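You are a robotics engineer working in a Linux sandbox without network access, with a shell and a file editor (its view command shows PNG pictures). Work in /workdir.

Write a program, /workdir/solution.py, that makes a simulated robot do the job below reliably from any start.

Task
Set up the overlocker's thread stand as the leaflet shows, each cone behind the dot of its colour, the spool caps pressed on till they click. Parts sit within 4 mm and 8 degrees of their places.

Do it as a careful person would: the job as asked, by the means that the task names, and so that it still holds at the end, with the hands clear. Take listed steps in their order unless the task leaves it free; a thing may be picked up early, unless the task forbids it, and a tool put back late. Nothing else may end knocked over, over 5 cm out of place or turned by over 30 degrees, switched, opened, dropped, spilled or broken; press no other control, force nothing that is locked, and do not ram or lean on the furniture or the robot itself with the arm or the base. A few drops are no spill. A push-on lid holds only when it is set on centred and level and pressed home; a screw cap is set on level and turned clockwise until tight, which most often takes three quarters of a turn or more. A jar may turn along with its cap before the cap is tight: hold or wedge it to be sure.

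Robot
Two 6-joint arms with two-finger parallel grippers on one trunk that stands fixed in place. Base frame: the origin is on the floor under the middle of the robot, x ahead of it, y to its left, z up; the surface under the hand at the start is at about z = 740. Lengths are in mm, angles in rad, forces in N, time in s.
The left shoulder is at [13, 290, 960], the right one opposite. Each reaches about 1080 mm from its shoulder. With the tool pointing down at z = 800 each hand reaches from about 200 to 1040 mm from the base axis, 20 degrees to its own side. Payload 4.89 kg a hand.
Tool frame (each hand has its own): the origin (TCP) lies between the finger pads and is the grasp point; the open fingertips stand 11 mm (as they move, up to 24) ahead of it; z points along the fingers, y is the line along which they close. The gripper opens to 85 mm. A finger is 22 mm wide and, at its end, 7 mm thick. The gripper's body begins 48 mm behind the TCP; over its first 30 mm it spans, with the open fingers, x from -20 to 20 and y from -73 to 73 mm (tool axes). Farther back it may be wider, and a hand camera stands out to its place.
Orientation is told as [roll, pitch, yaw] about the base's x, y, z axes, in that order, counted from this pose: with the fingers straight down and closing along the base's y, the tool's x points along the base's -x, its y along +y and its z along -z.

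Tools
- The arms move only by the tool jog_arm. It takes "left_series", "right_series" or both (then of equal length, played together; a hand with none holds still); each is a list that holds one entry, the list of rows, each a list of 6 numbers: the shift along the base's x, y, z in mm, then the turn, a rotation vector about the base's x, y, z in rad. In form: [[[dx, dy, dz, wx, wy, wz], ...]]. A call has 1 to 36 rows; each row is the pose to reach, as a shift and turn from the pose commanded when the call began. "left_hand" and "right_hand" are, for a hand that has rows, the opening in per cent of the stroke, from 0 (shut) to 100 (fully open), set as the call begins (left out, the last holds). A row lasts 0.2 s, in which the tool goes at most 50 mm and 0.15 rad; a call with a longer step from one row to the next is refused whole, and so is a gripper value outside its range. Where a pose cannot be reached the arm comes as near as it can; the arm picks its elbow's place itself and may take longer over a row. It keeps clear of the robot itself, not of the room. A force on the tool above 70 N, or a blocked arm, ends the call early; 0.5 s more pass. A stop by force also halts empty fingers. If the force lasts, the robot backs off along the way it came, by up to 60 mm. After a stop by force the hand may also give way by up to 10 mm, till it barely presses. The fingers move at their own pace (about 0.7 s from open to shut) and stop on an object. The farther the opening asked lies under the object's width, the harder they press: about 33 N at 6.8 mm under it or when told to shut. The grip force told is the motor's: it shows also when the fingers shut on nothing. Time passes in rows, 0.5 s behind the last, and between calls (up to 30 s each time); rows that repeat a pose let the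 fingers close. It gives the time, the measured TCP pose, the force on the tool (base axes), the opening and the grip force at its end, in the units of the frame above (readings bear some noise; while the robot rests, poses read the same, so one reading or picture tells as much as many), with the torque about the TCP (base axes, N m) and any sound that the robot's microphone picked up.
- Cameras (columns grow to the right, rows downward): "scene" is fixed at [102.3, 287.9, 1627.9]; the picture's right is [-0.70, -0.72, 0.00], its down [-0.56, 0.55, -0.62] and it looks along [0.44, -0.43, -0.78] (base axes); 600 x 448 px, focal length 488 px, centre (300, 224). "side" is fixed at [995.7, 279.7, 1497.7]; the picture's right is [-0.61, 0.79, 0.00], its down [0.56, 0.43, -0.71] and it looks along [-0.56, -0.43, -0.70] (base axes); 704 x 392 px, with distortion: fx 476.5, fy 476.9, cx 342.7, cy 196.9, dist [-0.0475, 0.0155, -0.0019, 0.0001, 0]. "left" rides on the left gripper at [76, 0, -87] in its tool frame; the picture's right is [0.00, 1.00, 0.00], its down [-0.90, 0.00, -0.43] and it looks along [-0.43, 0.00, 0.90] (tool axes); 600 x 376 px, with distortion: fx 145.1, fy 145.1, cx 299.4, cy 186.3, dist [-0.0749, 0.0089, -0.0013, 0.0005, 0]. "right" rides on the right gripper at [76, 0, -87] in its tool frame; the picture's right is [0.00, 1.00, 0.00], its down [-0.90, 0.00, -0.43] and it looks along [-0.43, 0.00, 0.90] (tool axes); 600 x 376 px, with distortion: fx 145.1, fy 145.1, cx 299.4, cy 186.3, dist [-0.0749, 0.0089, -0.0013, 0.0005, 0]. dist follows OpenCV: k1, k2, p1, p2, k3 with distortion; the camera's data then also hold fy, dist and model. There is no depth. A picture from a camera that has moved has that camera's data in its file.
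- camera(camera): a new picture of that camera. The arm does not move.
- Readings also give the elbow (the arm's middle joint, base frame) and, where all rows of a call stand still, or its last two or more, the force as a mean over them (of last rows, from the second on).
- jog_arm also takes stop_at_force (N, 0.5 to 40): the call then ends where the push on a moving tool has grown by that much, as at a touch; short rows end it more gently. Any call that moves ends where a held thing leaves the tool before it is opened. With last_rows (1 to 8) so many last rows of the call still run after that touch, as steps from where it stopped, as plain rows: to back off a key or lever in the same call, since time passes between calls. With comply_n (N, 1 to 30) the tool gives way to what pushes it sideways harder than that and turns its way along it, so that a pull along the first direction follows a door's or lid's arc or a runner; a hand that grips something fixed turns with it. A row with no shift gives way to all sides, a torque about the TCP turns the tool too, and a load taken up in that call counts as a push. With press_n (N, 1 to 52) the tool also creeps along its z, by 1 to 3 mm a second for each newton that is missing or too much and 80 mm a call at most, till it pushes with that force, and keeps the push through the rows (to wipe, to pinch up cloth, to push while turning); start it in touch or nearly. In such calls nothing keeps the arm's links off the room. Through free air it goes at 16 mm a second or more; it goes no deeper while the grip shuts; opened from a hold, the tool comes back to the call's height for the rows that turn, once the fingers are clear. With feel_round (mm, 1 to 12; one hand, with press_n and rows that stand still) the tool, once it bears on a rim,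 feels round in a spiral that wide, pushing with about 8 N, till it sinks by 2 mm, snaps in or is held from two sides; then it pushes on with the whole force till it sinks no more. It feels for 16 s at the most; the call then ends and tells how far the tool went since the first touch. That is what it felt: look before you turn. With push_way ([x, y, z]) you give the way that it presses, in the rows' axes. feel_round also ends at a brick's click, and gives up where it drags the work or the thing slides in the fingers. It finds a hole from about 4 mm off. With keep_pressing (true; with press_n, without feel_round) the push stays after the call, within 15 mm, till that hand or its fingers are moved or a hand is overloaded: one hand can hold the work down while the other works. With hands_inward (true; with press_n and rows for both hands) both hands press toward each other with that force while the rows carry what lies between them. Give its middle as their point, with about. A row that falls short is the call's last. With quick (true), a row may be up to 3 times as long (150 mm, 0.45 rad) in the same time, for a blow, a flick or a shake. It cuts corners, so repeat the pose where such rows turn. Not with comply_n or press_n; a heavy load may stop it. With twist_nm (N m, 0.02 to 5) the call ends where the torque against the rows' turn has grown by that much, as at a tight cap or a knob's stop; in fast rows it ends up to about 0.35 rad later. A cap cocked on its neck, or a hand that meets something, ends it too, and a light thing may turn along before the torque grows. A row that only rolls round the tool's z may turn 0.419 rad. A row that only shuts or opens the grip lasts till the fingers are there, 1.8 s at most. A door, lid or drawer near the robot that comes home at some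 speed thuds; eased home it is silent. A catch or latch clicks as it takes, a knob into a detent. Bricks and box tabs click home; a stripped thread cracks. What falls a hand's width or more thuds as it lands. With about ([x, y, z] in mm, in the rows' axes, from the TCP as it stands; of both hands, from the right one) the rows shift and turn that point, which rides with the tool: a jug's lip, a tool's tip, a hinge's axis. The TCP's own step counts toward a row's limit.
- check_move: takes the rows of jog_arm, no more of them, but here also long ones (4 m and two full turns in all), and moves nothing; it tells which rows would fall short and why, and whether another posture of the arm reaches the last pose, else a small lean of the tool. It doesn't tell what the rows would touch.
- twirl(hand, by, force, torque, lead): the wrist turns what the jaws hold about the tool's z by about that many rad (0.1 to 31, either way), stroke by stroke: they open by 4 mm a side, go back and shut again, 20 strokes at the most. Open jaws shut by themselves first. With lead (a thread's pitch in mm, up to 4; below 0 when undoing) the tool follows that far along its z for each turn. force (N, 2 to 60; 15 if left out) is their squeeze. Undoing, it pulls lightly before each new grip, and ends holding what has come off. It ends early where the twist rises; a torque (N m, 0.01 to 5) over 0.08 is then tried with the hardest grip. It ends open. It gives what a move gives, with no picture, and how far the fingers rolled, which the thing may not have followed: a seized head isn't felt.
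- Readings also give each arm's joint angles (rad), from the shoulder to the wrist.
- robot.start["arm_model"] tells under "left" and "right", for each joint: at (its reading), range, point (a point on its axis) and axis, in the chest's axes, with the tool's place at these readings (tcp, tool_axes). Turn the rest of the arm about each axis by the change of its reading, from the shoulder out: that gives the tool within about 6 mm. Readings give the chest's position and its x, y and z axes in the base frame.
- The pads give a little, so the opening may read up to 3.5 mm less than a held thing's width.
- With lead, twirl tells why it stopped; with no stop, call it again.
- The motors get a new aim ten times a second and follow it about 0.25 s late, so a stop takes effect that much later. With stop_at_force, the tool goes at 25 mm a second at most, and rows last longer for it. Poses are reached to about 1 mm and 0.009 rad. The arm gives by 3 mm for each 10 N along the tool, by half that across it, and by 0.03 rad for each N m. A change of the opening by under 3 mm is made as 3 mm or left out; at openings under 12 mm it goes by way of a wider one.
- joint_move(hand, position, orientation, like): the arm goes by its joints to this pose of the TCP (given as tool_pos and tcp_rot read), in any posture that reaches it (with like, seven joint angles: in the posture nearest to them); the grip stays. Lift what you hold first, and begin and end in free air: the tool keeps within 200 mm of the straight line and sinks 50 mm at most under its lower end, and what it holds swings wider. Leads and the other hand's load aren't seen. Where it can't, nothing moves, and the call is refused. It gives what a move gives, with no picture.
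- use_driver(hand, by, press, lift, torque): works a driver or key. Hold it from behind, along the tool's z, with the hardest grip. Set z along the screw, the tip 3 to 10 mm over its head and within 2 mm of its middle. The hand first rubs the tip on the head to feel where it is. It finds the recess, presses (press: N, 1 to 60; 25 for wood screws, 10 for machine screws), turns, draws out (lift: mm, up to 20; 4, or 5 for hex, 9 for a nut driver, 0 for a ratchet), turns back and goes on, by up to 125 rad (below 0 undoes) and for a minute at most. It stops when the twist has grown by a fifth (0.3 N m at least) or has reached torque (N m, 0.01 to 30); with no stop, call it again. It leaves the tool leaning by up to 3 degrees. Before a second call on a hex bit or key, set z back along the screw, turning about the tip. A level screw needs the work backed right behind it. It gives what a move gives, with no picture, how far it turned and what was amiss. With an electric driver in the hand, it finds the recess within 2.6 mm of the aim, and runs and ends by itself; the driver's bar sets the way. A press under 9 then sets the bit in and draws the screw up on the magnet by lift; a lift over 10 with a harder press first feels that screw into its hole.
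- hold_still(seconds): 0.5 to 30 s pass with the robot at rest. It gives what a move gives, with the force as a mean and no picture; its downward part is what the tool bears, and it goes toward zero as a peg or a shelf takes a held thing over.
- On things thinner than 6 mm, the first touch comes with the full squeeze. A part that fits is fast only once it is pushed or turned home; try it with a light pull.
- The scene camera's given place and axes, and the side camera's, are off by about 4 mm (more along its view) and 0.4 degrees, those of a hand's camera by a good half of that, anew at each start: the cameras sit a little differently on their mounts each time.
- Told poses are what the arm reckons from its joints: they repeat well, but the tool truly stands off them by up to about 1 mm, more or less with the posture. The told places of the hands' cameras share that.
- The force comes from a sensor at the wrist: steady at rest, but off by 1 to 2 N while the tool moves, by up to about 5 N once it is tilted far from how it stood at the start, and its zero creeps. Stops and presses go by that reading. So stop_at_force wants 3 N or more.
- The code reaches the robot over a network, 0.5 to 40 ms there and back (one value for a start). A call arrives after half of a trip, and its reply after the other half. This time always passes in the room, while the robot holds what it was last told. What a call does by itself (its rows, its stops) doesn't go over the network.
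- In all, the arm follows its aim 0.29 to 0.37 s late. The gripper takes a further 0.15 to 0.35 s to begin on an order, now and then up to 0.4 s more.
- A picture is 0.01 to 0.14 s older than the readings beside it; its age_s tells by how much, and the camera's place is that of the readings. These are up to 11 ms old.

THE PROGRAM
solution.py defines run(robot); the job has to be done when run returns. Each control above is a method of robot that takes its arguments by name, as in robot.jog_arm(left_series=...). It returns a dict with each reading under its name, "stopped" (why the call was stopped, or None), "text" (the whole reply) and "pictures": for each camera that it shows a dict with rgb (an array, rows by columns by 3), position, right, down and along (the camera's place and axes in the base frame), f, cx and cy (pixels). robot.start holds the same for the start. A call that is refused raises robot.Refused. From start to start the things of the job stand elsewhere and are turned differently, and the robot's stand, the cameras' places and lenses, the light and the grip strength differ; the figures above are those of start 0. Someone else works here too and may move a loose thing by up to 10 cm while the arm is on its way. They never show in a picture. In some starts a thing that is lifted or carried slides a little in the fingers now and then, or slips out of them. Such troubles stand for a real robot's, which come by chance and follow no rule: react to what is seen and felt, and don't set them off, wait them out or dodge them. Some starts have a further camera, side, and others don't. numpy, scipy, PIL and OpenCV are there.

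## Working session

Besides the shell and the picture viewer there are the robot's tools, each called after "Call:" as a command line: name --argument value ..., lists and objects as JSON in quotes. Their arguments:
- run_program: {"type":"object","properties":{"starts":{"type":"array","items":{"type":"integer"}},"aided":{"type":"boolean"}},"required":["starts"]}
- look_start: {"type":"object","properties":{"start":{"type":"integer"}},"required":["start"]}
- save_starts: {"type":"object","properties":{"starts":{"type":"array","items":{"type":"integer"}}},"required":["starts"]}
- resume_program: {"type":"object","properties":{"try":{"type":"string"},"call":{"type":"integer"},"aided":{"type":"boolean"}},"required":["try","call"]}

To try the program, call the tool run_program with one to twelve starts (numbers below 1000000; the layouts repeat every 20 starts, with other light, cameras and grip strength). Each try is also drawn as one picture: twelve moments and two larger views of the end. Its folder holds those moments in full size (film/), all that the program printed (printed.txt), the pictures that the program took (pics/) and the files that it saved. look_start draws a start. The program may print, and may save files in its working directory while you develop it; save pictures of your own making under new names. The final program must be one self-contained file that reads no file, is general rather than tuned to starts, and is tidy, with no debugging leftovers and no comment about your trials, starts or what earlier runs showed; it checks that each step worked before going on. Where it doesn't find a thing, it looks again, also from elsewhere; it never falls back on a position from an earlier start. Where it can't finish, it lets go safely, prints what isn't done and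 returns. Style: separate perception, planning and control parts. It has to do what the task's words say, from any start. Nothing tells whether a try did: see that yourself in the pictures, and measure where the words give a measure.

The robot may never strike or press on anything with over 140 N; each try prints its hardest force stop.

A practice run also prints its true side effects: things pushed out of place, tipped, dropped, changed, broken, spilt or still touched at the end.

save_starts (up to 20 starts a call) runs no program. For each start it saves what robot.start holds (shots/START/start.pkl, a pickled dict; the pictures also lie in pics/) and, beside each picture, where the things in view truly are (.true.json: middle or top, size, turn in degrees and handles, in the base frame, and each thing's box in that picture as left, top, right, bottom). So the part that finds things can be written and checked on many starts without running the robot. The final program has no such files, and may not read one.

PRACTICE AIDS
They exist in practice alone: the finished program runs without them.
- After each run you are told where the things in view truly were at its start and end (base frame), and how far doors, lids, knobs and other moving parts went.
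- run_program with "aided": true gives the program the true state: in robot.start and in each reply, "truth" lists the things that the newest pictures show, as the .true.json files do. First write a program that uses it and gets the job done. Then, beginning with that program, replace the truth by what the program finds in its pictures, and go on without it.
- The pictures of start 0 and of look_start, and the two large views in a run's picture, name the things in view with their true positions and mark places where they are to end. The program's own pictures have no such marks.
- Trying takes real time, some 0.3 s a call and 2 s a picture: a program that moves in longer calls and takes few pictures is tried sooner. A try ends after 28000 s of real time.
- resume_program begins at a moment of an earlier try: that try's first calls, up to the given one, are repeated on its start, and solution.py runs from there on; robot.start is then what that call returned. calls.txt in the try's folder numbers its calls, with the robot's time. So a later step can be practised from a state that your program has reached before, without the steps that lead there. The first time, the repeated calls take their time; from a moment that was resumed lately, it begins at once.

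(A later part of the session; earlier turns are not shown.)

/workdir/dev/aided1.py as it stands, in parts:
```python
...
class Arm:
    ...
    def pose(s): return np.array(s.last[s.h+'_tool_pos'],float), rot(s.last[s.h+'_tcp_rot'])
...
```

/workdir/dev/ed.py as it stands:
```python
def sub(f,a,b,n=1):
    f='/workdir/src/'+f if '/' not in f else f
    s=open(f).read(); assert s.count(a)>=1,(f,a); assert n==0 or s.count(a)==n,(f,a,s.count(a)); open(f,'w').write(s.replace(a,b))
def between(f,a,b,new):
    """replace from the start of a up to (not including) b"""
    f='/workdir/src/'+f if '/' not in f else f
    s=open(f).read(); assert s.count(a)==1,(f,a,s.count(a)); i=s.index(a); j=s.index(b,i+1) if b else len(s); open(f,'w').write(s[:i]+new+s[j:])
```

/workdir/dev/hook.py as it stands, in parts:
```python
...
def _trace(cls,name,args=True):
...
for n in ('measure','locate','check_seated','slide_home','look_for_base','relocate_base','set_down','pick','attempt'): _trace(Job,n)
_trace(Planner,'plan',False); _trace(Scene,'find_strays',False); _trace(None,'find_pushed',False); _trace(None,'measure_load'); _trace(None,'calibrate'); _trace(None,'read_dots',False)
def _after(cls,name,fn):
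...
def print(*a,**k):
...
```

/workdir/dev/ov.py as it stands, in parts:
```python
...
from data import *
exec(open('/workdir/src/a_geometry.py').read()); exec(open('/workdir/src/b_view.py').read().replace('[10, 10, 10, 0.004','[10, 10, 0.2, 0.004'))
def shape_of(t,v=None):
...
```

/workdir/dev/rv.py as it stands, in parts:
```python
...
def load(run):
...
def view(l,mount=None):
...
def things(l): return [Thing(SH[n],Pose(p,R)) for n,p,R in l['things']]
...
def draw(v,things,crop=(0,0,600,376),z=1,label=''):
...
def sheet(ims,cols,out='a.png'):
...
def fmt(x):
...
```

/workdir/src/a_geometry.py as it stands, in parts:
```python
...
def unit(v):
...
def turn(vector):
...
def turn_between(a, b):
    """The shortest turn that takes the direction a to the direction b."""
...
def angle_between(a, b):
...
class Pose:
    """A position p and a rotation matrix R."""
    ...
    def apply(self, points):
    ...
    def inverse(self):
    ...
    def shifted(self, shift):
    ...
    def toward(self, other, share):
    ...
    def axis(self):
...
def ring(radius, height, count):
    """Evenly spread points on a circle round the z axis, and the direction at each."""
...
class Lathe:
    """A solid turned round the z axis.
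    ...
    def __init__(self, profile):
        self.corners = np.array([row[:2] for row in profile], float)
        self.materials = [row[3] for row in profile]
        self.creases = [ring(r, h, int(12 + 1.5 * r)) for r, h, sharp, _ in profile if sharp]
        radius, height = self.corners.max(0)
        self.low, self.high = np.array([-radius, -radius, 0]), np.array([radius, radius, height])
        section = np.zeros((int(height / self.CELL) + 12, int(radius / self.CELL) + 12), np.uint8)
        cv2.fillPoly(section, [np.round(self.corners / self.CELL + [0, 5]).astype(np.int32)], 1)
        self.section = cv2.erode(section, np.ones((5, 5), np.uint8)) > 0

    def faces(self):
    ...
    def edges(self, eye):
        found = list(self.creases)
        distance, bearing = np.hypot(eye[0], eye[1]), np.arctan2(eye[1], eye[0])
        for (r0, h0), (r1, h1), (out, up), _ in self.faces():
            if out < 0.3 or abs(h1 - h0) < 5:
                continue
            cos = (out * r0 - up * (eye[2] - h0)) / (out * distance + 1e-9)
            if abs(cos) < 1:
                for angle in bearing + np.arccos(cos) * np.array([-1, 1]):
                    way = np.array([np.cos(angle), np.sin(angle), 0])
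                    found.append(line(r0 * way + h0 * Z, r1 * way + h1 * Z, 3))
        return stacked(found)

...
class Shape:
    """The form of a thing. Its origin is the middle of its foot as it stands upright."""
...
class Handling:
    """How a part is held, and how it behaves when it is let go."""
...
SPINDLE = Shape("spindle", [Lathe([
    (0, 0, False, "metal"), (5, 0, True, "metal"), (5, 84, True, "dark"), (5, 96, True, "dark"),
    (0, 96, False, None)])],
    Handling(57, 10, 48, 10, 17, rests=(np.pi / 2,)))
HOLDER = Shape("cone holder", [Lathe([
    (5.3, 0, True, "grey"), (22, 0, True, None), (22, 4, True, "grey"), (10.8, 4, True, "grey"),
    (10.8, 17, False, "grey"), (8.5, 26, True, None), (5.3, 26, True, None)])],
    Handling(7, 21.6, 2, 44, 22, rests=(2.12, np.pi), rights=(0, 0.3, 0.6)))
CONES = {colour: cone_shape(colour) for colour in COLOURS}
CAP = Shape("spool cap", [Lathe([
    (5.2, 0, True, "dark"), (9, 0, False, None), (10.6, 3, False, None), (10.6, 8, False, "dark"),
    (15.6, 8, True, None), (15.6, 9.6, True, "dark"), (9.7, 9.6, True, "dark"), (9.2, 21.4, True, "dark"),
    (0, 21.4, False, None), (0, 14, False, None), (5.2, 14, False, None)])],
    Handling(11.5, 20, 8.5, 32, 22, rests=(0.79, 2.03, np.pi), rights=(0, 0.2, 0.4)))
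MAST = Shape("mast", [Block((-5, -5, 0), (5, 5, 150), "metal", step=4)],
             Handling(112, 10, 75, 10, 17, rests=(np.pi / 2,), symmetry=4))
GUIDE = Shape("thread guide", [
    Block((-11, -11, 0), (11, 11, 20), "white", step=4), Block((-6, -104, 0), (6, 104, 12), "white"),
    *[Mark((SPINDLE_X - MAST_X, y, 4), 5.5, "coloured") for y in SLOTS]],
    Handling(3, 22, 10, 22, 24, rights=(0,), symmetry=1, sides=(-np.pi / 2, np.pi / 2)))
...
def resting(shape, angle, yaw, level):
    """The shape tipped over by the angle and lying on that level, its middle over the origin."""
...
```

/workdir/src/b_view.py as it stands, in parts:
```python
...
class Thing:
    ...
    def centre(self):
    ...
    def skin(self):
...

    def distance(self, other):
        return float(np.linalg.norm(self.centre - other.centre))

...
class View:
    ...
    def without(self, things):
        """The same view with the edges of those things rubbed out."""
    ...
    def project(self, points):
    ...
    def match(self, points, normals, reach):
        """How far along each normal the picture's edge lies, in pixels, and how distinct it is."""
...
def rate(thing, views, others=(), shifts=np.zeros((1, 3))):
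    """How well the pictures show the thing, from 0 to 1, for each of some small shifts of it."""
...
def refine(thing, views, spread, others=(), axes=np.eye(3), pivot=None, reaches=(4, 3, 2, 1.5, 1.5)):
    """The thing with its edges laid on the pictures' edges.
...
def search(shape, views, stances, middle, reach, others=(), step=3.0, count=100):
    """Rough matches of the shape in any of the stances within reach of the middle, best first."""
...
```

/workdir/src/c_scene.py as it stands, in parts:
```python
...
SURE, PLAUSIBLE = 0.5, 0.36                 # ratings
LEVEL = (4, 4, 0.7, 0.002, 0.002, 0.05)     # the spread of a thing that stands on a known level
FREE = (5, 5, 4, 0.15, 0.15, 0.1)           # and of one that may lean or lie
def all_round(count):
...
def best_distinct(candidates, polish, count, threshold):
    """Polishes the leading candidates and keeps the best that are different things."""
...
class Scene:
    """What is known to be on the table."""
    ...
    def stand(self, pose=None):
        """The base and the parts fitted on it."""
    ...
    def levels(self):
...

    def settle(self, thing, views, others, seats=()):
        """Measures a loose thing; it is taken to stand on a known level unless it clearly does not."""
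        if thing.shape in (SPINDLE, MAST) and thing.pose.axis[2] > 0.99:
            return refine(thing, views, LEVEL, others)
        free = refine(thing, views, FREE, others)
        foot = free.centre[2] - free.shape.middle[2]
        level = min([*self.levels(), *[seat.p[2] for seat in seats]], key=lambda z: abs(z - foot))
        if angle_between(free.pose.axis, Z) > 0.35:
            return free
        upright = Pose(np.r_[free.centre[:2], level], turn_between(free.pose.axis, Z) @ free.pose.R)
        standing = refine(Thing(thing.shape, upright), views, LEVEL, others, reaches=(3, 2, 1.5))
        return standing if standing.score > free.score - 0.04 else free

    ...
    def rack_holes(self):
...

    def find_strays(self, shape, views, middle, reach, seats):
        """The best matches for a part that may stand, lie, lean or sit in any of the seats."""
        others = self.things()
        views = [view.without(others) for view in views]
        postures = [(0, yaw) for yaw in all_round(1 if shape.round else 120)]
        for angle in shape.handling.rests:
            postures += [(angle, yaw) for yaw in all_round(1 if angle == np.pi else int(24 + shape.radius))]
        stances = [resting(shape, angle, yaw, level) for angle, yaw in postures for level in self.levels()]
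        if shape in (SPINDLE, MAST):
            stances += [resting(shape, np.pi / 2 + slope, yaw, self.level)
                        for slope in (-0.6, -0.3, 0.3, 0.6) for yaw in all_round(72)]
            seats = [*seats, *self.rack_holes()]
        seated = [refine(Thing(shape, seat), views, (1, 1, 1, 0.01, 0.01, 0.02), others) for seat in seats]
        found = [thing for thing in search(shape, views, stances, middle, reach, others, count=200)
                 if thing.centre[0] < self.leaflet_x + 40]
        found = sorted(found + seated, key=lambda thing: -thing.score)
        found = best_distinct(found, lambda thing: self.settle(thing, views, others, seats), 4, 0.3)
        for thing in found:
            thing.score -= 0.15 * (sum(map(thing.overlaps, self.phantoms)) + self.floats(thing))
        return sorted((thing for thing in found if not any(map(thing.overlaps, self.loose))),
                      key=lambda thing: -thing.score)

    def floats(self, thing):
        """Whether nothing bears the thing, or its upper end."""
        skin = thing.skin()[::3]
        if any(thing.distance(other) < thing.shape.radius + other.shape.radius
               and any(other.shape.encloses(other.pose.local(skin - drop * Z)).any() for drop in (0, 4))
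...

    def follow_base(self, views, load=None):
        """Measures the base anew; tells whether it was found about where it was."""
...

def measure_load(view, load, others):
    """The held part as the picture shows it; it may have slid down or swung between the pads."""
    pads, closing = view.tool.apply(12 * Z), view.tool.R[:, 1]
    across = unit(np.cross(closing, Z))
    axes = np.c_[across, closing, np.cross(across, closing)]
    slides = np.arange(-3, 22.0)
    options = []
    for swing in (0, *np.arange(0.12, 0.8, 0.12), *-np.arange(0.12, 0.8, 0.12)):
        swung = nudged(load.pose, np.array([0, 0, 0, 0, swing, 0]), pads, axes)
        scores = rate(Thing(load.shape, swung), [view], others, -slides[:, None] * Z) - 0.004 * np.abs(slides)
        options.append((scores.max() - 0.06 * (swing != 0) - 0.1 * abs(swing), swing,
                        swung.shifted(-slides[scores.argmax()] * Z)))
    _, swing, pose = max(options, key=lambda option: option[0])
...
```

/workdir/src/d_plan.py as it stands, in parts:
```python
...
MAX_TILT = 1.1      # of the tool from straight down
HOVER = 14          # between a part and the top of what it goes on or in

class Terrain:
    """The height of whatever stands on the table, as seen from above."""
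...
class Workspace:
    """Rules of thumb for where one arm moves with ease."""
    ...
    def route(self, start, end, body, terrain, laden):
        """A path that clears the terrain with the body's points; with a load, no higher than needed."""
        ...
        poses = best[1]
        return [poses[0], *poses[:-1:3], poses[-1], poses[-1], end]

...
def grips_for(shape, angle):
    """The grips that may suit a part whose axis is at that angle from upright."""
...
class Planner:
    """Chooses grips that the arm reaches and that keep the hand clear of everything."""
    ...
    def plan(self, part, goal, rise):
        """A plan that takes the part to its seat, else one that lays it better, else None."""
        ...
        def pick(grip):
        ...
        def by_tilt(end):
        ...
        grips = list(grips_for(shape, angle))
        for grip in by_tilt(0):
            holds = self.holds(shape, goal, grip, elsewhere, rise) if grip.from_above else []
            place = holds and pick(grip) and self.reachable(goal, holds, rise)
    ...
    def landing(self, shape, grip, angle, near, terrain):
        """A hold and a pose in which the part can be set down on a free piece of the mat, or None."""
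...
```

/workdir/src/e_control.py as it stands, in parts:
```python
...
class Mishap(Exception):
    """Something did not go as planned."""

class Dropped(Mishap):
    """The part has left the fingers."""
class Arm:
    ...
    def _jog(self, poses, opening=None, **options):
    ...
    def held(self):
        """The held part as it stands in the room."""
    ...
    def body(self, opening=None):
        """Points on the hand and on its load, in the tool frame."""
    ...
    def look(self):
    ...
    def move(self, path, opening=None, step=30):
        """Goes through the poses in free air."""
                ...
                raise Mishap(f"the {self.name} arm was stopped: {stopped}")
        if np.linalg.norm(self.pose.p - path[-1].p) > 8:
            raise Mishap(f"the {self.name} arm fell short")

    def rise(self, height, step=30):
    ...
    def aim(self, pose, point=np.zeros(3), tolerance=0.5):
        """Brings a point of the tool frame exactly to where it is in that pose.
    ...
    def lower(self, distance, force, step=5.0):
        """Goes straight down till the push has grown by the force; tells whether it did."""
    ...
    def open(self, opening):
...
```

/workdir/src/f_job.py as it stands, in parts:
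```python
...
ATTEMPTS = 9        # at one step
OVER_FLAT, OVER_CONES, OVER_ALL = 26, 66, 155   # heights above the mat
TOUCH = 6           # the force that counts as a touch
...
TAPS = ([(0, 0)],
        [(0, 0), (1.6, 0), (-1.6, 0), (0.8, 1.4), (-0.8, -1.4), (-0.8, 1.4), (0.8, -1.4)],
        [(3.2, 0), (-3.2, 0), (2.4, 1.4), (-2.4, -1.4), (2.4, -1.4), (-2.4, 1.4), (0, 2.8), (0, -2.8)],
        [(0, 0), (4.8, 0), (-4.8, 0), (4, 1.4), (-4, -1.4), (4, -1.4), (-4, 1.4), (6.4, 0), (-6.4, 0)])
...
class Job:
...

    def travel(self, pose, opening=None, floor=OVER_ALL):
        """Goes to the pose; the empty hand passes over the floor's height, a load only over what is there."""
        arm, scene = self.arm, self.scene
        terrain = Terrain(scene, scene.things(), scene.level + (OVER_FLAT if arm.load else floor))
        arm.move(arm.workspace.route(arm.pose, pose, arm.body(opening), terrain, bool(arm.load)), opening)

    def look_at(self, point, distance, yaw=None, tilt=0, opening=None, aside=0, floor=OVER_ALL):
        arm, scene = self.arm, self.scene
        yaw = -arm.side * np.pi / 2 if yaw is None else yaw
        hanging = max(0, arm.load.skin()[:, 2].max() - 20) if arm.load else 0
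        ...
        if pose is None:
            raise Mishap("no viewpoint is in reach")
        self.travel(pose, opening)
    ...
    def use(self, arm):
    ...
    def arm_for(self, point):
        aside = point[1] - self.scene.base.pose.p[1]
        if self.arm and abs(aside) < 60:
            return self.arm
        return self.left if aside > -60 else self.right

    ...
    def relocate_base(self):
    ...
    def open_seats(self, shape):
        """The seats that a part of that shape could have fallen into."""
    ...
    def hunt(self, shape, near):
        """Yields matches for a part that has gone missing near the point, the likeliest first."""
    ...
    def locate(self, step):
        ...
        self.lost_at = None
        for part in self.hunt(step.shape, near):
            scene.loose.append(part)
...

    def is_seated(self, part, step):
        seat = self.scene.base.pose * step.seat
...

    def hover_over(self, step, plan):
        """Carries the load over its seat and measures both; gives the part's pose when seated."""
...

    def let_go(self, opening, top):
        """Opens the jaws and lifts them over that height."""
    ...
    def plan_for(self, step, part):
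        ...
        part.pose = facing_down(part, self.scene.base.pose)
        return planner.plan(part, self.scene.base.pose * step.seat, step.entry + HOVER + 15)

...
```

```bash
cd /workdir; awk '$1>895 && $1<930' runs/012_start5/log.txt | cut -c1-260 | tail -22;  awk '$1>915 && $1<935' runs/012_start2/log.txt | cut -c1-260 | tail -22; grep -h "   check" runs/012_start*/log.txt | cut -d'(' -f2- | sed 's/[0-9.]\+/N/g' | sort | uniq -c | sort -rn | head
```

```text
904.3 measure [spool cap@[ 610.7 -259.8  760.4] ax[  0   0 100] s0.68 (err [ 60.7 -19.8   0.4] tilt 0), [View, View], 1.50] -> True cpu0.1
906.7    jog r 8 [610.3, -259.5, 785.5] [0.004, 0.007, 1.567] F [-1.1, 0.4, -0.4] gap 42.0 
906.7    pic 99
906.7 measure [spool cap@[ 610.7 -259.9  760.4] ax[  0   0 100] s0.66 (err [ 60.7 -19.9   0.4] tilt 0), [View, View, View], 1.50] -> True cpu0.1
908.3    jog r 1 [610.3, -259.5, 785.5] [0.004, 0.007, 1.567] F [-1.5, 0.4, -0.2] gap 20.0 
909.6    jog r 3 [610.7, -259.8, 800.4] [0.004, 0.007, 1.567] F [-1.4, 0.4, -1.0] gap 20.0 
909.6 pick [spool cap@[ 610.7 -259.9  760.4] ax[  0   0 100] s0.66 (err [ 60.7 -19.9   0.4] tilt 0), Plan lean 0.00 above True spot None, View] -> None cpu0.3
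913.9    jog r 18 [536.3, -71.4, 909.1] [-0.005, 0.004, 2.08] F [-1.2, 0.9, -0.6] gap 20.0 
913.9    pic 100
913.9 measure_load [View, spool cap@[536.6 -71.6 884. ] ax[  0  -1 100] s0.00 (err [-13.4 168.4 124. ] tilt 0)] -> spool cap@[536.6 -71.7 883.5] ax[  0   0 100] s0.55 (err [-13.4 168.3 123.5] tilt 0) cpu0.1
913.9 follow_base True base@[546.1 -40.1 761.5] ax[  0   0 100] s0.81 (err [ 1.1 -0.1  0.5] tilt 0)
915.5    jog r 4 [538.0, -71.9, 895.5] [0.004, 0.005, 2.089] F [-1.4, 1.2, -0.1] gap 20.0 
917.2    jog r 7 [538.1, -72.0, 879.6] [0.003, 0.007, 2.089] F [-1.7, -0.8, 0.5] gap 20.0 ["stopped in row 6 (right hand): the force on the tool changed by as much as was asked; the commanded pose now lies on the row's line, as far along as the tool got"]
920.7    jog r 17 [538.7, -72.0, 879.5] [0.0, 0.007, 2.089] F [-1.8, 0.3, 1.8] gap 20.0 ["stopped in row 15 (right hand): the force on the tool changed by as much as was asked; the commanded pose now lies on the row's line, as far along as the tool got"]
924.8    jog r 17 [539.9, -70.7, 878.7] [-0.016, 0.009, 2.089] F [-3.1, -1.4, 34.3] gap 20.0 
924.8 slide_home [spool cap at -32 mm along the base, 837.46] -> False cpu0.0
924.8   short 4.9 spool cap@[540.5 -71.  853.1] ax[ -2  -1 100] s0.00 (err [ -9.5 169.   93.1] tilt 0)
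925.9    jog r 2 [538.2, -72.0, 879.4] [0.0, 0.007, 2.089] F [-1.4, 1.1, -0.1] gap 20.0 
927.0    jog r 2 [538.3, -72.3, 903.8] [0.0, 0.007, 2.089] F [-0.6, 0.0, -0.6] gap 20.0 
927.0   ! attempt the right arm fell short
927.0 PRINT spool cap at -32 mm along the base: the right arm fell short
929.3    jog r 35 [538.7, -72.0, 879.4] [0.0, 0.007, 2.089] F [-1.1, 0.1, 1.3] gap 20.0 ["stopped in row 8 (right hand): the force on the tool changed by as much as was asked; the commanded pose now lies on the row's line, as far along as the tool got"]
931.3    check left hand would fall short: row 2, 3, 4, 5, 6 (row 2: the arm would meet the other arm; short by 81.0 mm and 0.122 rad; no clear posture reaches the last pose from here)
931.3    check left hand would fall short: row 2, 3, 4, 5, 6 (row 2: the arm would meet the other arm; short by 62.0 mm and 0.052 rad; no clear posture reaches the last pose from here)
931.3    check left hand would fall short: row 2, 3, 4, 5, 6 (row 2: the arm would meet the other arm; short by 71.0 mm and 0.209 rad; no clear posture reaches the last pose from here)
931.3    check left hand would fall short: row 2, 3, 4, 5, 6 (row 2: the arm would meet the other arm; short by 53.0 mm and 0.175 rad; no clear posture reaches the last pose from here; it does with the tool turned by [-0.454, 0.262, 0.0] rad abo
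931.3    check left hand would fall short: row 2, 3, 4, 5, 6 (row 2: the arm would meet the other arm; short by 61.0 mm and 0.105 rad; no clear posture reaches the last pose from here)
931.3    check left hand would fall short: row 2, 3, 4, 5, 6 (row 2: the arm would meet the other arm; short by 45.0 mm and 0.087 rad; no clear posture reaches the last pose from here)
931.3   ! locate no viewpoint is in reach
931.3   ! attempt no viewpoint is in reach
931.3 PRINT cone holder at +32 mm along the base: no viewpoint is in reach
933.0    jog l 1 [184.0, 74.4, 848.4] [0.002, 0.0, -1.575] F [-0.1, -0.3, 0.0] gap 65.1 
934.2    jog l 3 [184.1, 74.3, 898.7] [0.002, 0.0, -1.575] F [-0.1, -0.2, -0.4] gap 65.1 
934.2    check left hand would fall short: row 2, 3, 4, 5, 6 (row 2: the arm would meet the other arm; short by 120.0 mm and 0.0 rad; no clear posture reaches the last pose from here)
934.2    check left hand would fall short: row 2, 3, 4, 5, 6 (row 2: the arm would meet the other arm; short by 114.0 mm and 0.157 rad; no clear posture reaches the last pose from here)
934.2    check left hand would fall short: row 2, 3, 4, 5, 6 (row 2: the arm would meet the other arm; short by 83.0 mm and 0.122 rad; no clear posture reaches the last pose from here)
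934.2    check left hand would fall short: row 2, 3, 4, 5, 6 (row 2: the arm would meet the other arm; short by 67.0 mm and 0.052 rad; no clear posture reaches the last pose from here)
934.2    check left hand would fall short: row 2, 3, 4, 5, 6 (row 2: the arm would meet the other arm; short by 75.0 mm and 0.227 rad; no clear posture reaches the last pose from here)
934.2    check left hand would fall short: row 2, 3, 4, 5, 6 (row 2: the arm would meet the other arm; short by 62.0 mm and 0.192 rad; no clear posture reaches the last pose from here; it does with the tool turned by [-0.454, 0.262, 0.0] rad abo
934.2    check left hand would fall short: row 2, 3, 4, 5, 6 (row 2: the arm would meet the other arm; short by 65.0 mm and 0.105 rad; no clear posture reaches the last pose from here)
934.2    check left hand would fall short: row 2, 3, 4, 5, 6 (row 2: the arm would meet the other arm; short by 47.0 mm and 0.07 rad; no clear posture reaches the last pose from here)
934.2   ! locate no viewpoint is in reach
934.2   ! attempt no viewpoint is in reach
934.2 PRINT cone holder at +32 mm along the base: no viewpoint is in reach
    175 row N: the arm would meet the other arm; short by N mm and N rad; no clear posture reaches the last pose from here)
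     26 row N: joint N at its end (N is at the shoulder); short by N mm and N rad; another posture of the arm reaches the last pose)
     22 row N: the arm would meet the other arm; short by N mm and N rad; no clear posture reaches the last pose from here; it does with the tool turned by [-N, N, N] rad abou
      2 row N: the arm would meet the robot's body; short by N mm and N rad; no clear posture reaches the last pose from here; it does with the tool turned by [-N, -N, N] rad about the 
      2 row N: the arm would meet the other arm; short by N mm and N rad; no clear posture reaches the last pose from here; it does with the tool turned by [-N, N, N] rad abo
      1 row N: the arm would meet the robot's body; short by N mm and N rad; no clear posture reaches the last pose from here; it does with the tool turned by [N, -N, N] rad about the ba
      1 row N: the arm would meet the robot's body; short by N mm and N rad; no clear posture reaches the last pose from here; it does with the tool turned by [N, -N, N] rad about the b
      1 row N: the arm would meet the robot's body; short by N mm and N rad; no clear posture reaches the last pose from here; it does with the tool turned by [-N, N, N] rad about the
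      1 row N: the arm would meet the robot's body; short by N mm and N rad; another posture of the arm reaches the last pose)
      1 row N: the arm would meet the other arm; short by N mm and N rad; no clear posture reaches the last pose from here; it does with the tool turned by [N, N, N] rad abou
```

```bash
cd /workdir; grep -n "PRINT" runs/012_start2/log.txt | head -14 | cut -c1-150; awk '$1>860 && $1<931.2' runs/012_start2/log.txt | cut -c1-220 | grep -v "changed by\|   pic" | tail -22
```

```text
219:260.7 PRINT spindle at +96 mm along the base: the spindle does not show in its seat
252:308.3 PRINT spindle at +96 mm along the base: no spindle was found
285:361.8 PRINT spindle at +96 mm along the base: no spindle was found
318:413.5 PRINT spindle at +96 mm along the base: no spindle was found
351:465.9 PRINT spindle at +96 mm along the base: no spindle was found
384:518.0 PRINT spindle at +96 mm along the base: no spindle was found
417:570.1 PRINT spindle at +96 mm along the base: no spindle was found
450:621.8 PRINT spindle at +96 mm along the base: no spindle was found
483:674.8 PRINT spindle at +96 mm along the base: no spindle was found
503:701.3 PRINT cone holder at +32 mm along the base: the cone holder slipped out of the right hand
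692:875.1 PRINT cone holder at +32 mm along the base: the cone holder does not go into its seat
734:931.3 PRINT cone holder at +32 mm along the base: no viewpoint is in reach
747:934.2 PRINT cone holder at +32 mm along the base: no viewpoint is in reach
760:936.9 PRINT cone holder at +32 mm along the base: no viewpoint is in reach
874.0    jog r 2 [420.6, -143.9, 891.1] [0.004, -0.007, 1.812] F [1.1, -0.4, -0.9] gap 20.4 
875.1    jog r 2 [421.1, -143.6, 906.3] [0.002, -0.007, 1.812] F [1.2, 0.1, -0.9] gap 20.4 
875.1   ! attempt the cone holder does not go into its seat
875.1 PRINT cone holder at +32 mm along the base: the cone holder does not go into its seat
878.9    jog r 1 [421.2, -143.4, 882.5] [0.004, -0.007, 1.812] F [0.9, 0.0, -0.2] gap 42.3 
880.0    jog r 2 [420.3, -143.9, 899.2] [0.004, -0.007, 1.812] F [1.0, -0.1, -0.4] gap 42.3 
884.7    jog r 20 [517.9, -213.9, 925.9] [-0.007, -0.002, 0.001] F [1.1, -0.1, -0.6] gap 85.2 
887.8    jog r 11 [536.7, -73.3, 925.9] [0.006, 0.004, 0.002] F [1.0, -0.5, -0.6] gap 85.2 
890.8    jog r 11 [417.1, -143.6, 926.0] [0.0, -0.003, 0.002] F [0.9, 0.4, -0.5] gap 85.2 
890.8 follow_base True base@[ 434.6 -165.9  761.8] ax[  0   0 100] s0.78 (err [0.6 0.1 0.8] tilt 0)
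890.8 find_strays  -> [] cpu2.7
898.6    jog r 21 [387.9, -505.5, 959.6] [-0.003, 0.004, -0.007] F [0.8, 0.2, -0.9] gap 85.2 
901.9    jog r 12 [527.6, -444.9, 959.6] [0.003, 0.0, 0.002] F [0.5, -0.1, -0.6] gap 85.2 
905.5    jog r 14 [398.1, -285.3, 959.1] [0.0, -0.002, 0.0] F [1.0, -0.1, -0.4] gap 85.2 
905.5 follow_base True base@[ 433.2 -165.7  762.3] ax[  0   0 100] s0.74 (err [-0.8  0.3  1.3] tilt 0)
905.5 find_strays  -> [cone holder@[ 184.6 -220.   750.5] ax[ 89   0 -46] s0.30 (err [-75.4 228.  -11.5] tilt 0)] cpu3.0
913.2    jog r 19 [419.7, -595.3, 1047.0] [0.0, 0.0, 0.0] F [0.8, -0.1, -0.8] gap 85.2 
916.2    jog l 11 [387.4, 174.9, 959.3] [0.0, 0.0, 0.0] F [0.0, -0.3, 0.7] gap 85.2 
919.4    jog l 12 [527.9, 114.7, 959.5] [0.0, 0.0, 0.0] F [-0.9, 0.0, 0.6] gap 85.2 
923.0    jog l 14 [398.4, -44.7, 959.4] [0.0, 0.0, 0.0] F [0.2, -0.9, 0.8] gap 85.2 
923.0 follow_base True base@[ 433.2 -165.2  761.3] ax[  0   0 100] s0.74 (err [-0.8  0.8  0.3] tilt 0)
923.0 find_strays  -> [cone holder@[184.3 150.7 750.8] ax[ 89   1 -45] s0.32 (err [-237.7  294.7 -103.2] tilt 16)] cpu3.0
```

```bash
cd /workdir
cat > /tmp/t.py <<'EOF'
exec(open('/workdir/dev/rv.py').read())
L=load('012_start0')
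idx=[88,89,99,100,101,102,103,104]
V=[view(L[i]) for i in idx]
others=[t for t in things(L[88]) if t.shape is not CAP]
best=[]
for ang in (0.79,1.57,1.8,2.03):
  for yaw in all_round(24):
    t=Thing(CAP,resting(CAP,ang,yaw,749.3).shifted([395.5,-250,0]))
    t=refine(t,V,FREE,others); best.append(t)
best.sort(key=lambda t:-t.score)
for t in best[:30:3]: print(fmt(t))
t=best[0]
ims=[]
for i,v in zip(idx,V):
    if i in (99,101): continue
    c=v.project(np.array([396.,-250,760])).astype(int); crop=(c[0]-25,c[1]-25,c[0]+25,c[1]+25)
    v.rgb=np.clip(v.rgb*1.8,0,255)
    ims+=[draw(v,[],crop,6,i),draw(v,[t],crop,6,i)]
sheet(ims[::2]+ims[1::2],6)
EOF
python /tmp/t.py
```

```text
spool cap@[ 394.8 -249.5  762.6] ax[ 79 -45 -42] s0.40
spool cap@[ 394.9 -249.6  762.6] ax[ 78 -44 -44] s0.39
spool cap@[ 395.  -249.7  762.7] ax[ 78 -43 -45] s0.39
spool cap@[ 395.5 -250.1  760.8] ax[-47  47  75] s0.35
spool cap@[ 396.1 -249.6  756.7] ax[-64  -9  76] s0.34
spool cap@[ 397.9 -249.4  756.2] ax[ 33 -49  80] s0.33
spool cap@[ 395.  -249.6  765. ] ax[-59  22  77] s0.31
spool cap@[ 394.  -249.7  764.9] ax[-52 -50  69] s0.28
spool cap@[ 396.5 -251.6  766.2] ax[-59  51 -62] s0.25
spool cap@[ 396.1 -252.5  760. ] ax[62 14 77] s0.23
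```

View /workdir/pics/a.png

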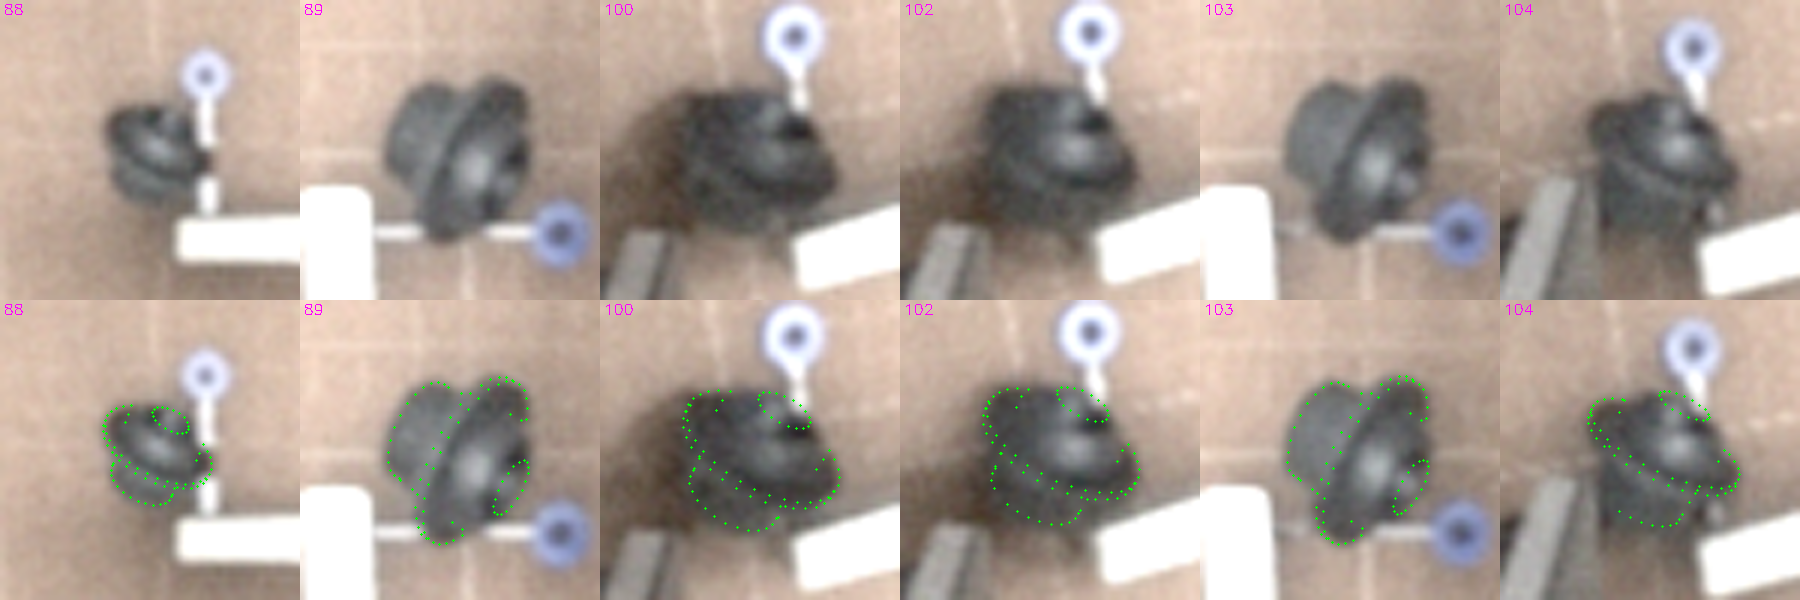

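```bash
cd /workdir; python - <<'EOF'
exec(open('dev/ed.py').read())
sub('a_geometry.py','''        self.creases = [ring(r, h, int(12 + 1.5 * r)) for r, h, sharp, _ in profile if sharp]
''','''        self.rings = [(*ring(r, h, int(12 + 1.5 * r)), sharp) for r, h, sharp, _ in profile]
''')
between('a_geometry.py','''        found = list(self.creases)
        distance, bearing''','            cos = (out * r0','''        found, faces = [], list(self.faces())
        for (points, ways, sharp), *sides in zip(self.rings, faces[-1:] + faces, faces):
            outward = np.cross(ways, Z)
            facing = [((out * outward + up * Z) * (eye - points)).sum(1) > 0 for _, _, (out, up), _ in sides]
            shows = sharp | ((facing[0] != facing[1]) & (np.hypot(*points[0, :2]) > 6))
            found.append((points[shows], ways[shows]))
        distance, bearing = np.hypot(eye[0], eye[1]), np.arctan2(eye[1], eye[0])
        for (r0, h0), (r1, h1), (out, up), _ in faces:
            if out < 0.3 or abs(h1 - h0) < 4:
                continue
''')
EOF
cat > /tmp/t.py <<'EOF'
exec(open('/workdir/dev/rv.py').read())
L=load('012_start0')
V=[view(L[i]) for i in [88,89,100,104]]
others=[t for t in things(L[88]) if t.shape is GUIDE]
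U=[view(L[i]) for i in [78,79,80,83,84,85]]
UP=[(610,-420),(550,-400),(610,-360),(550,-340)]
ax=unit(np.array([.79,-.45,-.42])); R=turn_between(Z,ax); P0=Pose(np.array([394.8,-249.5,762.6])-10.7*ax,R)
def mk(r0,r1,h0,rf,h1,rk,rt,ht,s=(True,False,True,True,True,True)):
    return Shape("spool cap", [Lathe([
    (5.2, 0, s[0], "dark"), (r0, 0, s[1], "dark"), (r1, h0, False, "dark"),
    (rf, h0, s[2], None), (rf, h1, s[3], "dark"), (rk, h1, s[4], "dark"), (rt, ht, s[5], "dark"),
    (0, ht, False, None), (0, 14, False, None), (5.2, 14, False, None)])],CAP.handling)
def ev(x,*s):
    S=mk(*x,*s); sc=[]
    for v in U:
        for p in UP:
            t=Thing(S,Pose((*p,749.3)))
            if rate(t,[v])[0]>0.3: sc.append(refine(t,[v],(2,2,.01,.0001,.0001,.01),reaches=(2,1.5)).score)
    t=refine(Thing(S,P0),V,FREE,others,reaches=(2,1.5,1.5))
    return np.mean(sc),t.score
x=[8,12,8,15.6,9.6,9.7,9.2,21.4]; print(ev(x))
for rep in range(2):
  for k,vals in enumerate(((6,7,8,9),(10.5,11.5,12.5,13.5),(6,7,8,8.5),(15,15.5,16),(9,9.5,10,10.5),(9,9.5,10),(8.8,9.2,9.6,10),(20.5,21,21.5,22))):
    r=[]
    for a in vals:
        y=list(x); y[k]=a; r.append(sum(ev(y))/2)
    x[k]=vals[int(np.argmax(r))]; print(k,np.round(np.array(r)*1000),x)
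print(ev(x))
for s in ((False,False,False,False,False,False),(False,False,False,True,False,True),(True,False,False,True,False,True),(False,False,False,True,True,True)):
    S=mk(*x,s); res=[]
    for ang in (0.79,2.03):
        res.append(max(refine(Thing(S,resting(S,ang,yaw,749.3).shifted([395.5,-250,0])),V,FREE,others).score for yaw in all_round(12)))
    print(s,np.round(ev(x,s),2).tolist(),np.round(res,2).tolist())
EOF
python /tmp/t.py
```

```text
(np.float64(0.6452504082035498), 0.3978457252752575)
0 [532. 531. 522. 511.] [6, 12, 8, 15.6, 9.6, 9.7, 9.2, 21.4]
1 [522. 527. 535. 539.] [6, 13.5, 8, 15.6, 9.6, 9.7, 9.2, 21.4]
2 [517. 532. 539. 546.] [6, 13.5, 8.5, 15.6, 9.6, 9.7, 9.2, 21.4]
3 [536. 544. 550.] [6, 13.5, 8.5, 16, 9.6, 9.7, 9.2, 21.4]
4 [561. 557. 541. 529.] [6, 13.5, 8.5, 16, 9, 9.7, 9.2, 21.4]
5 [560. 565. 560.] [6, 13.5, 8.5, 16, 9, 9.5, 9.2, 21.4]
6 [561. 565. 560. 559.] [6, 13.5, 8.5, 16, 9, 9.5, 9.2, 21.4]
7 [549. 556. 566. 573.] [6, 13.5, 8.5, 16, 9, 9.5, 9.2, 22]
0 [573. 564. 558. 542.] [6, 13.5, 8.5, 16, 9, 9.5, 9.2, 22]
1 [553. 556. 558. 573.] [6, 13.5, 8.5, 16, 9, 9.5, 9.2, 22]
2 [517. 541. 559. 573.] [6, 13.5, 8.5, 16, 9, 9.5, 9.2, 22]
3 [552. 571. 573.] [6, 13.5, 8.5, 16, 9, 9.5, 9.2, 22]
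4 [573. 562. 549. 540.] [6, 13.5, 8.5, 16, 9, 9.5, 9.2, 22]
5 [569. 573. 563.] [6, 13.5, 8.5, 16, 9, 9.5, 9.2, 22]
6 [568. 573. 569. 565.] [6, 13.5, 8.5, 16, 9, 9.5, 9.2, 22]
7 [549. 556. 566. 573.] [6, 13.5, 8.5, 16, 9, 9.5, 9.2, 22]
(np.float64(0.6711896287670949), 0.47446616021431165)
(False, False, False, False, False, False) [0.64, 0.54] [0.42, 0.54]
(False, False, False, True, False, True) [0.63, 0.56] [0.42, 0.56]
(True, False, False, True, False, True) [0.63, 0.47] [0.44, 0.46]
(False, False, False, True, True, True) [0.64, 0.56] [0.38, 0.56]
```

```bash
cd /workdir; python - <<'EOF'
exec(open('dev/ed.py').read())
between('a_geometry.py','CAP = Shape(','MAST = Shape','''CAP = Shape("spool cap", [Lathe([
    (5.2, 0, False, "dark"), (7, 0, False, "dark"), (13.5, 8, False, None), (16, 8.3, False, None),
    (16, 9.3, True, "dark"), (9.5, 9.3, True, "dark"), (9.2, 22, True, "dark"), (0, 22, False, None),
    (0, 14, False, None), (5.2, 14, False, None)])],
    Handling(11.5, 20, 8.5, 32, 22, rests=(0.77, 2.03, np.pi), rights=(0, 0.2)))
''')
# --- scene
between('c_scene.py','    def settle(','        free = refine(','''    def settle(self, thing, views, others, seats=()):
        """Measures a loose thing; it is taken to stand on a known level unless it clearly does not."""
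        if thing.shape in (SPINDLE, MAST) and thing.pose.axis[2] > 0.99:
            return refine(thing.righted(thing.pose.p[2]), views, LEVEL, others)
''')
sub('c_scene.py','''        upright = Pose(np.r_[free.centre[:2], level], turn_between(free.pose.axis, Z) @ free.pose.R)
        standing = refine(Thing(thing.shape, upright), views, LEVEL, others, reaches=(3, 2, 1.5))
''','''        standing = refine(free.righted(level), views, LEVEL, others, reaches=(3, 2, 1.5))
''')
sub('b_view.py','''    def distance(self, other):''','''    def righted(self, level):
        """The thing stood upright on that level, under its top."""
        top = self.pose.apply(self.shape.height * Z if self.shape.height > 80 else self.shape.middle)
        return Thing(self.shape, Pose([*top[:2], level], turn_between(self.pose.axis, Z) @ self.pose.R))

    def distance(self, other):''')
between('c_scene.py','    def find_strays(','    def floats(','''    def postures(self, shape):
        """The ways in which a part may have come to rest, over the origin."""
        angles = [(0, yaw) for yaw in all_round(1 if shape.round else 120)]
        for angle in shape.handling.rests:
            angles += [(angle, yaw) for yaw in all_round(1 if angle == np.pi else int(24 + shape.radius))]
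        stances = [resting(shape, angle, yaw, level) for angle, yaw in angles for level in self.levels()]
        if shape in (SPINDLE, MAST):
            stances += [resting(shape, np.pi / 2 + slope, yaw, self.level)
                        for slope in (-0.6, -0.4, -0.2, 0.2, 0.4, 0.6) for yaw in all_round(72)]
        return stances

    def perches(self, shape, seats):
        """Poses in the seats, in the rack and on top of the stand's spindles."""
        if shape in (SPINDLE, MAST):
            return [*seats, *self.rack_holes()]
        tops = [thing.pose.apply(thing.shape.height * Z) for thing in self.stand()[1:]
                if thing.shape in (SPINDLE, MAST)]
        return [*seats, *[seat.shifted(height * Z) for seat in seats for height in (12, 24)],
                *[Pose(top - depth * Z, self.base.pose.R) for top in tops for depth in (0, 7)]]

    def find_strays(self, shape, views, middle, reach, seats):
        """The best matches for a part that may stand, lie, lean or sit in any of the seats."""
        others = self.things()
        views = [view.without(others) for view in views]
        found = [thing for thing in search(shape, views, self.postures(shape), middle, reach, others, count=200)
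                 if self.home[0] - 235 < thing.centre[0] < self.leaflet_x + 40]
        found += [refine(Thing(shape, perch), views, (1, 1, 3, 0.05, 0.05, 0.02), others)
                  for perch in self.perches(shape, seats)]
        found.sort(key=lambda thing: -thing.score)
        found = best_distinct(found, lambda thing: self.settle(thing, views, others, seats), 4, 0.27)
        for thing in found:
            thing.score -= 0.15 * (sum(map(thing.overlaps, self.phantoms)) + self.floats(thing))
        return sorted((thing for thing in found if not any(map(thing.overlaps, self.loose))),
                      key=lambda thing: -thing.score)

    def examine(self, part, views, seats):
        """The part in the posture that close views from several sides agree on best."""
        others = self.things(but=part)
        views = [view.without(others) for view in views]
        shape, pivot = part.shape, part.shape.middle
        if shape in (SPINDLE, MAST, GUIDE):
            rotations = [part.pose.R, part.pose.R @ turn(np.pi * (Z if shape is GUIDE else X))]
        else:
            rotations = [part.pose.R] + [turn(yaw * Z) @ turn(angle * Y) for angle in (0, 0.4, *shape.handling.rests)
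                                         for yaw in all_round(12 if 0 < angle < np.pi else 1)]
        fits = [refine(Thing(shape, Pose(part.centre - rotation @ pivot, rotation)), views, FREE, others,
                       reaches=(5, 3, 2)) for rotation in rotations]
        return self.settle(max(fits, key=lambda thing: thing.score), views, others, seats)

''')
between('c_scene.py','def measure_load',None,'''def measure_load(view, load, others):
    """The held part as the picture shows it; it may have slid down since it was picked."""
    slides = np.arange(-2, 22.0)
    scores = rate(load, [view], others, -slides[:, None] * Z) - 0.005 * np.abs(slides)
    slid = Thing(load.shape, load.pose.shifted(-slides[scores.argmax()] * Z))
    closing = view.tool.R[:, 1]
    across = unit(np.cross(closing, Z))
    pitch = 0.005 if angle_between(view.tool.axis, -Z) < 0.5 else 0.03
    fitted = refine(slid, [view], (0.4, 0.15, 1.5, 0.002, pitch, 0.002), others,
                    np.c_[across, closing, np.cross(across, closing)], view.tool.apply(12 * Z), (3, 2, 1.5))
    return fitted if fitted.score > 0.3 else load
''')
# --- plan: tilted parts are set upright first
sub('d_plan.py','''        for grip in by_tilt(0):
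            holds''','''        at_once = angle < 0.1 or not shape.handling.rights    # a leaning part may swing in the jaws
        for grip in by_tilt(0) if at_once else ():
            holds''')
sub('d_plan.py','''        return [poses[0], *poses[:-1:3], poses[-1]''','''        return [poses[0], *poses[:-1:2 if laden else 3], poses[-1]''')
# --- control
sub('e_control.py','''        if np.linalg.norm(self.pose.p - path[-1].p) > 8:
''','''        if np.linalg.norm(self.pose.p - path[-1].p) > 4:
            self._jog([self.pose.toward(path[-1], share) for share in (0.3, 0.6, 1, 1)])
        if np.linalg.norm(self.pose.p - path[-1].p) > 8:
''')
# --- job
between('f_job.py','    def travel(','    def look_at','''    def travel(self, pose, opening=None, floor=OVER_ALL):
        """Goes to the pose; the empty hand passes over the floor's height, a load only over what is there."""
        arm, scene = self.arm, self.scene
        if arm.load:
            floor = 0 if len(scene.loose) + len(scene.fitted) + 1 >= len(self.steps) else OVER_CONES
        terrain = Terrain(scene, scene.things(), scene.level + floor)
        arm.move(arm.workspace.route(arm.pose, pose, arm.body(opening), terrain, bool(arm.load)), opening)

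''')
sub('f_job.py','OVER_FLAT, OVER_CONES, OVER_ALL = 26, 66, 155   #','OVER_CONES, OVER_ALL = 66, 155  #')
between('f_job.py','        for part in self.hunt(step.shape, near):','    def is_seated','''        for match in self.hunt(step.shape, near):
            part, view = self.examine(match)
            if view:
                scene.loose.append(part)
                return part, view
            scene.phantoms.append(match)
        raise Mishap(f"no {step.shape.name} was found")

    def examine(self, match):
        """Looks at a match from several sides; gives the part and the last view if it is real."""
        scene = self.scene
        self.use(self.arm_for(match.centre))
        scene.loose.append(match)
        try:
            views = [self.look_at(match.centre, 170, yaw * self.arm.side, tilt, 60, floor=OVER_CONES)
                     for yaw, tilt in ((0, 0.6), (-np.pi / 2, 0.6), (-np.pi / 2, 0))]
            part = scene.examine(match, views, self.open_seats(match.shape))
        except OutOfReach:
            return match, None
        finally:
            scene.loose.remove(match)
        return part, views[-1] if part.score > PLAUSIBLE + 0.1 * scene.floats(part) else None

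''')
sub('f_job.py','''            raise Mishap("no viewpoint is in reach")''','''            raise OutOfReach("no viewpoint is in reach")''')
sub('e_control.py','''class Dropped(Mishap):''','''class OutOfReach(Mishap):
    """The arm cannot get there."""


class Dropped(Mishap):''')
sub('f_job.py','''        if self.arm and abs(aside) < 60:''','''        if self.arm and abs(aside) < 60 and point[0] > 380:''')
sub('f_job.py','''        return self.left if aside > -60 else self.right''','''        return self.left if (aside > -60 if point[0] > 380 else point[1] > 0) else self.right''')
between('f_job.py','    def hover_over(','    def let_go','''    def hover_over(self, step, plan, picked):
        """Carries the load over its seat and measures both; gives the part's pose when seated."""
        arm, scene = self.arm, self.scene
        for _ in range(4):
            spin = plan.place * plan.pick.inverse()
            tool = scene.base.pose * step.seat * spin * arm.load.pose.inverse()
            self.travel(tool.shifted((step.entry + HOVER) * Z))
            view = arm.look()
            seen = measure_load(view, Thing(step.shape, arm.pose * picked), scene.things())
            arm.load.pose = arm.pose.inverse() * seen.pose
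            if scene.follow_base([view], seen):
                return scene.base.pose * step.seat * spin
            self.relocate_base()
        raise Mishap("the base does not stay put")

    def insert(self, step, plan):
        """Lowers the load into its seat, feeling round for it if need be."""
        arm, picked = self.arm, self.arm.load.pose
        for taps in TAPS:
            seated = self.hover_over(step, plan, picked)
            tool = seated * arm.load.pose.inverse()
            along = unit(tool.R[:, 1] * [1, 1, 0])
            for a, b in taps:
                offset = a * np.cross(along, Z) + b * along
                arm.aim(tool.shifted(offset + (step.entry + 8) * Z), arm.load.pose.p)
                if self.slide_home(step, seated.p[2]):
                    return
                arm.rise(seated.p[2] + step.entry + 8 - arm.held().pose.p[2])
        raise Mishap(f"the {step.shape.name} does not go into its seat")

    def slide_home(self, step, level):
        """Lowers the load, and presses a cap; tells whether it went in or on."""
        arm = self.arm

        def short():
            return arm.held().pose.p[2] - level

        arm.lower(short() + 10, TOUCH)
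        if short() > step.entry - 7:
            return False
        if step.shape is CAP:
            for force in (25, 35):
                if not arm.snapped:
                    arm.lower(force * 0.7, force, step=1)
            return arm.snapped
        if short() > 4:
            arm.lower(short() + 6, 2 * TOUCH, step=3)
        return True

''')
sub('d_plan.py','HOVER = 14 ','HOVER = 20 ')
sub('f_job.py','step.entry + HOVER + 15','step.entry + HOVER + 10')
sub('/workdir/dev/hook.py',"_trace(Scene,'find_strays',False);","_trace(Scene,'find_strays',False); _trace(Scene,'examine',False); _trace(Planner,'landing',False);")
EOF
cat > dev/fault.py <<'EOF'


# ---- fault injection: open the gripper during some carries ----
import random
_F=dict(rng=None,seen=set())
FAULT=dict(spindle=0.3,holder=0.3,cone=0.3,cap=0.3,mast=0.5,guide=0.5)
def _fault(s,k):
    job=_S['job']; arm=job.arm
    if _F['rng'] is None: _F['rng']=random.Random(str(s.start['left_tool_pos'])+str(np.asarray(s.start['pictures']['left']['rgb']).sum()))
    rng=_F['rng']
    if not (arm and arm.load) or 'stop_at_force' in k: return k
    rows=k[arm.name+'_series'][0]; key=len(job.scene.fitted),arm.load.shape.name
    if len(rows)<12 or key in _F['seen']: return k
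    _F['seen'].add(key)
    if rng.random()>FAULT[arm.load.shape.name.split()[-1]]: return k
    n=rng.randrange(1,len(rows)); rep=s.r.jog_arm(**{arm.name+'_series':[rows[:n]]})
    if rep['stopped']: return {arm.name+'_series':[[[0]*6]]}
    d=np.array(rows[n])-rows[n-1]; d[3:]=0
    s.r.jog_arm(**{arm.name+'_series':[[list(map(float,d*i*0.6)) for i in (1,2,3)]],arm.name+'_hand':(arm.width+14)/0.85})
    print('FAULT',arm.load.shape.name,'row',n,'of',len(rows),rep[arm.name+'_tool_pos'])
    arm.width=200
    return {arm.name+'_series':[[[0]*6]]}
EOF
./build.sh dev; cat > /tmp/t.py <<'EOF'
exec(open('/workdir/dev/rv.py').read())
L=load('012_start2'); l=[l for l in L if 860>l['clock']>800][0]
T=things(l); sc=Scene(T[0]); sc.loose=T[1:-1]
sc.mat=cv2.convexHull(np.float32([*[t.pose.p[:2] for t in T if t.shape is not HOLDER], *sc.base.skin()[:, :2]]))
pl=Planner(sc,Workspace((13,-420,960),-1),lambda *a:True)
g=[g for g in grips_for(HOLDER,0) if abs(g.lean)<.01][0]
t0=time.time(); r=pl.landing(HOLDER,g,0,l['pose'][0],Terrain(sc,sc.things(),sc.level)); print(r and r[1].p,time.time()-t0)
EOF
python /tmp/t.py; awk '$1>870 && $1<880' runs/012_start2/log.txt | cut -c1-200
```

```text
1829 solution.py
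[334.1  14.4 749.8] 0.2963876724243164
870.1    jog r 2 [417.3, -131.8, 891.2] [-0.006, -0.005, 1.812] F [1.1, 0.2, -0.8] gap 20.4 
871.6    jog r 4 [421.1, -144.1, 891.0] [0.004, -0.007, 1.812] F [1.2, 0.3, -0.9] gap 20.4 
872.9    jog r 20 [421.2, -143.6, 882.7] [0.004, -0.007, 1.812] F [0.9, -0.2, 0.3] gap 20.4 ["stopped in row 4 (right hand): the force on the tool changed by as much as was asked; the commanded pose n
872.9 slide_home [cone holder at +32 mm along the base, 773.97] -> False cpu0.0
872.9   short 77.5 cone holder@[ 420.8 -142.7  864.5] ax[  1   0 100] s0.00 (err [-0.2  0.3  0.5] tilt 1)
874.0    jog r 2 [420.6, -143.9, 891.1] [0.004, -0.007, 1.812] F [1.1, -0.4, -0.9] gap 20.4 
875.1    jog r 2 [421.1, -143.6, 906.3] [0.002, -0.007, 1.812] F [1.2, 0.1, -0.9] gap 20.4 
875.1   ! attempt the cone holder does not go into its seat
875.1 PRINT cone holder at +32 mm along the base: the cone holder does not go into its seat
877.4    jog r 35 [421.2, -143.4, 882.5] [0.004, -0.007, 1.812] F [1.1, 0.0, 1.3] gap 20.4 ["stopped in row 7 (right hand): the force on the tool changed by as much as was asked; the commanded pose no
878.9    jog r 1 [421.2, -143.4, 882.5] [0.004, -0.007, 1.812] F [0.9, 0.0, -0.2] gap 42.3 
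```

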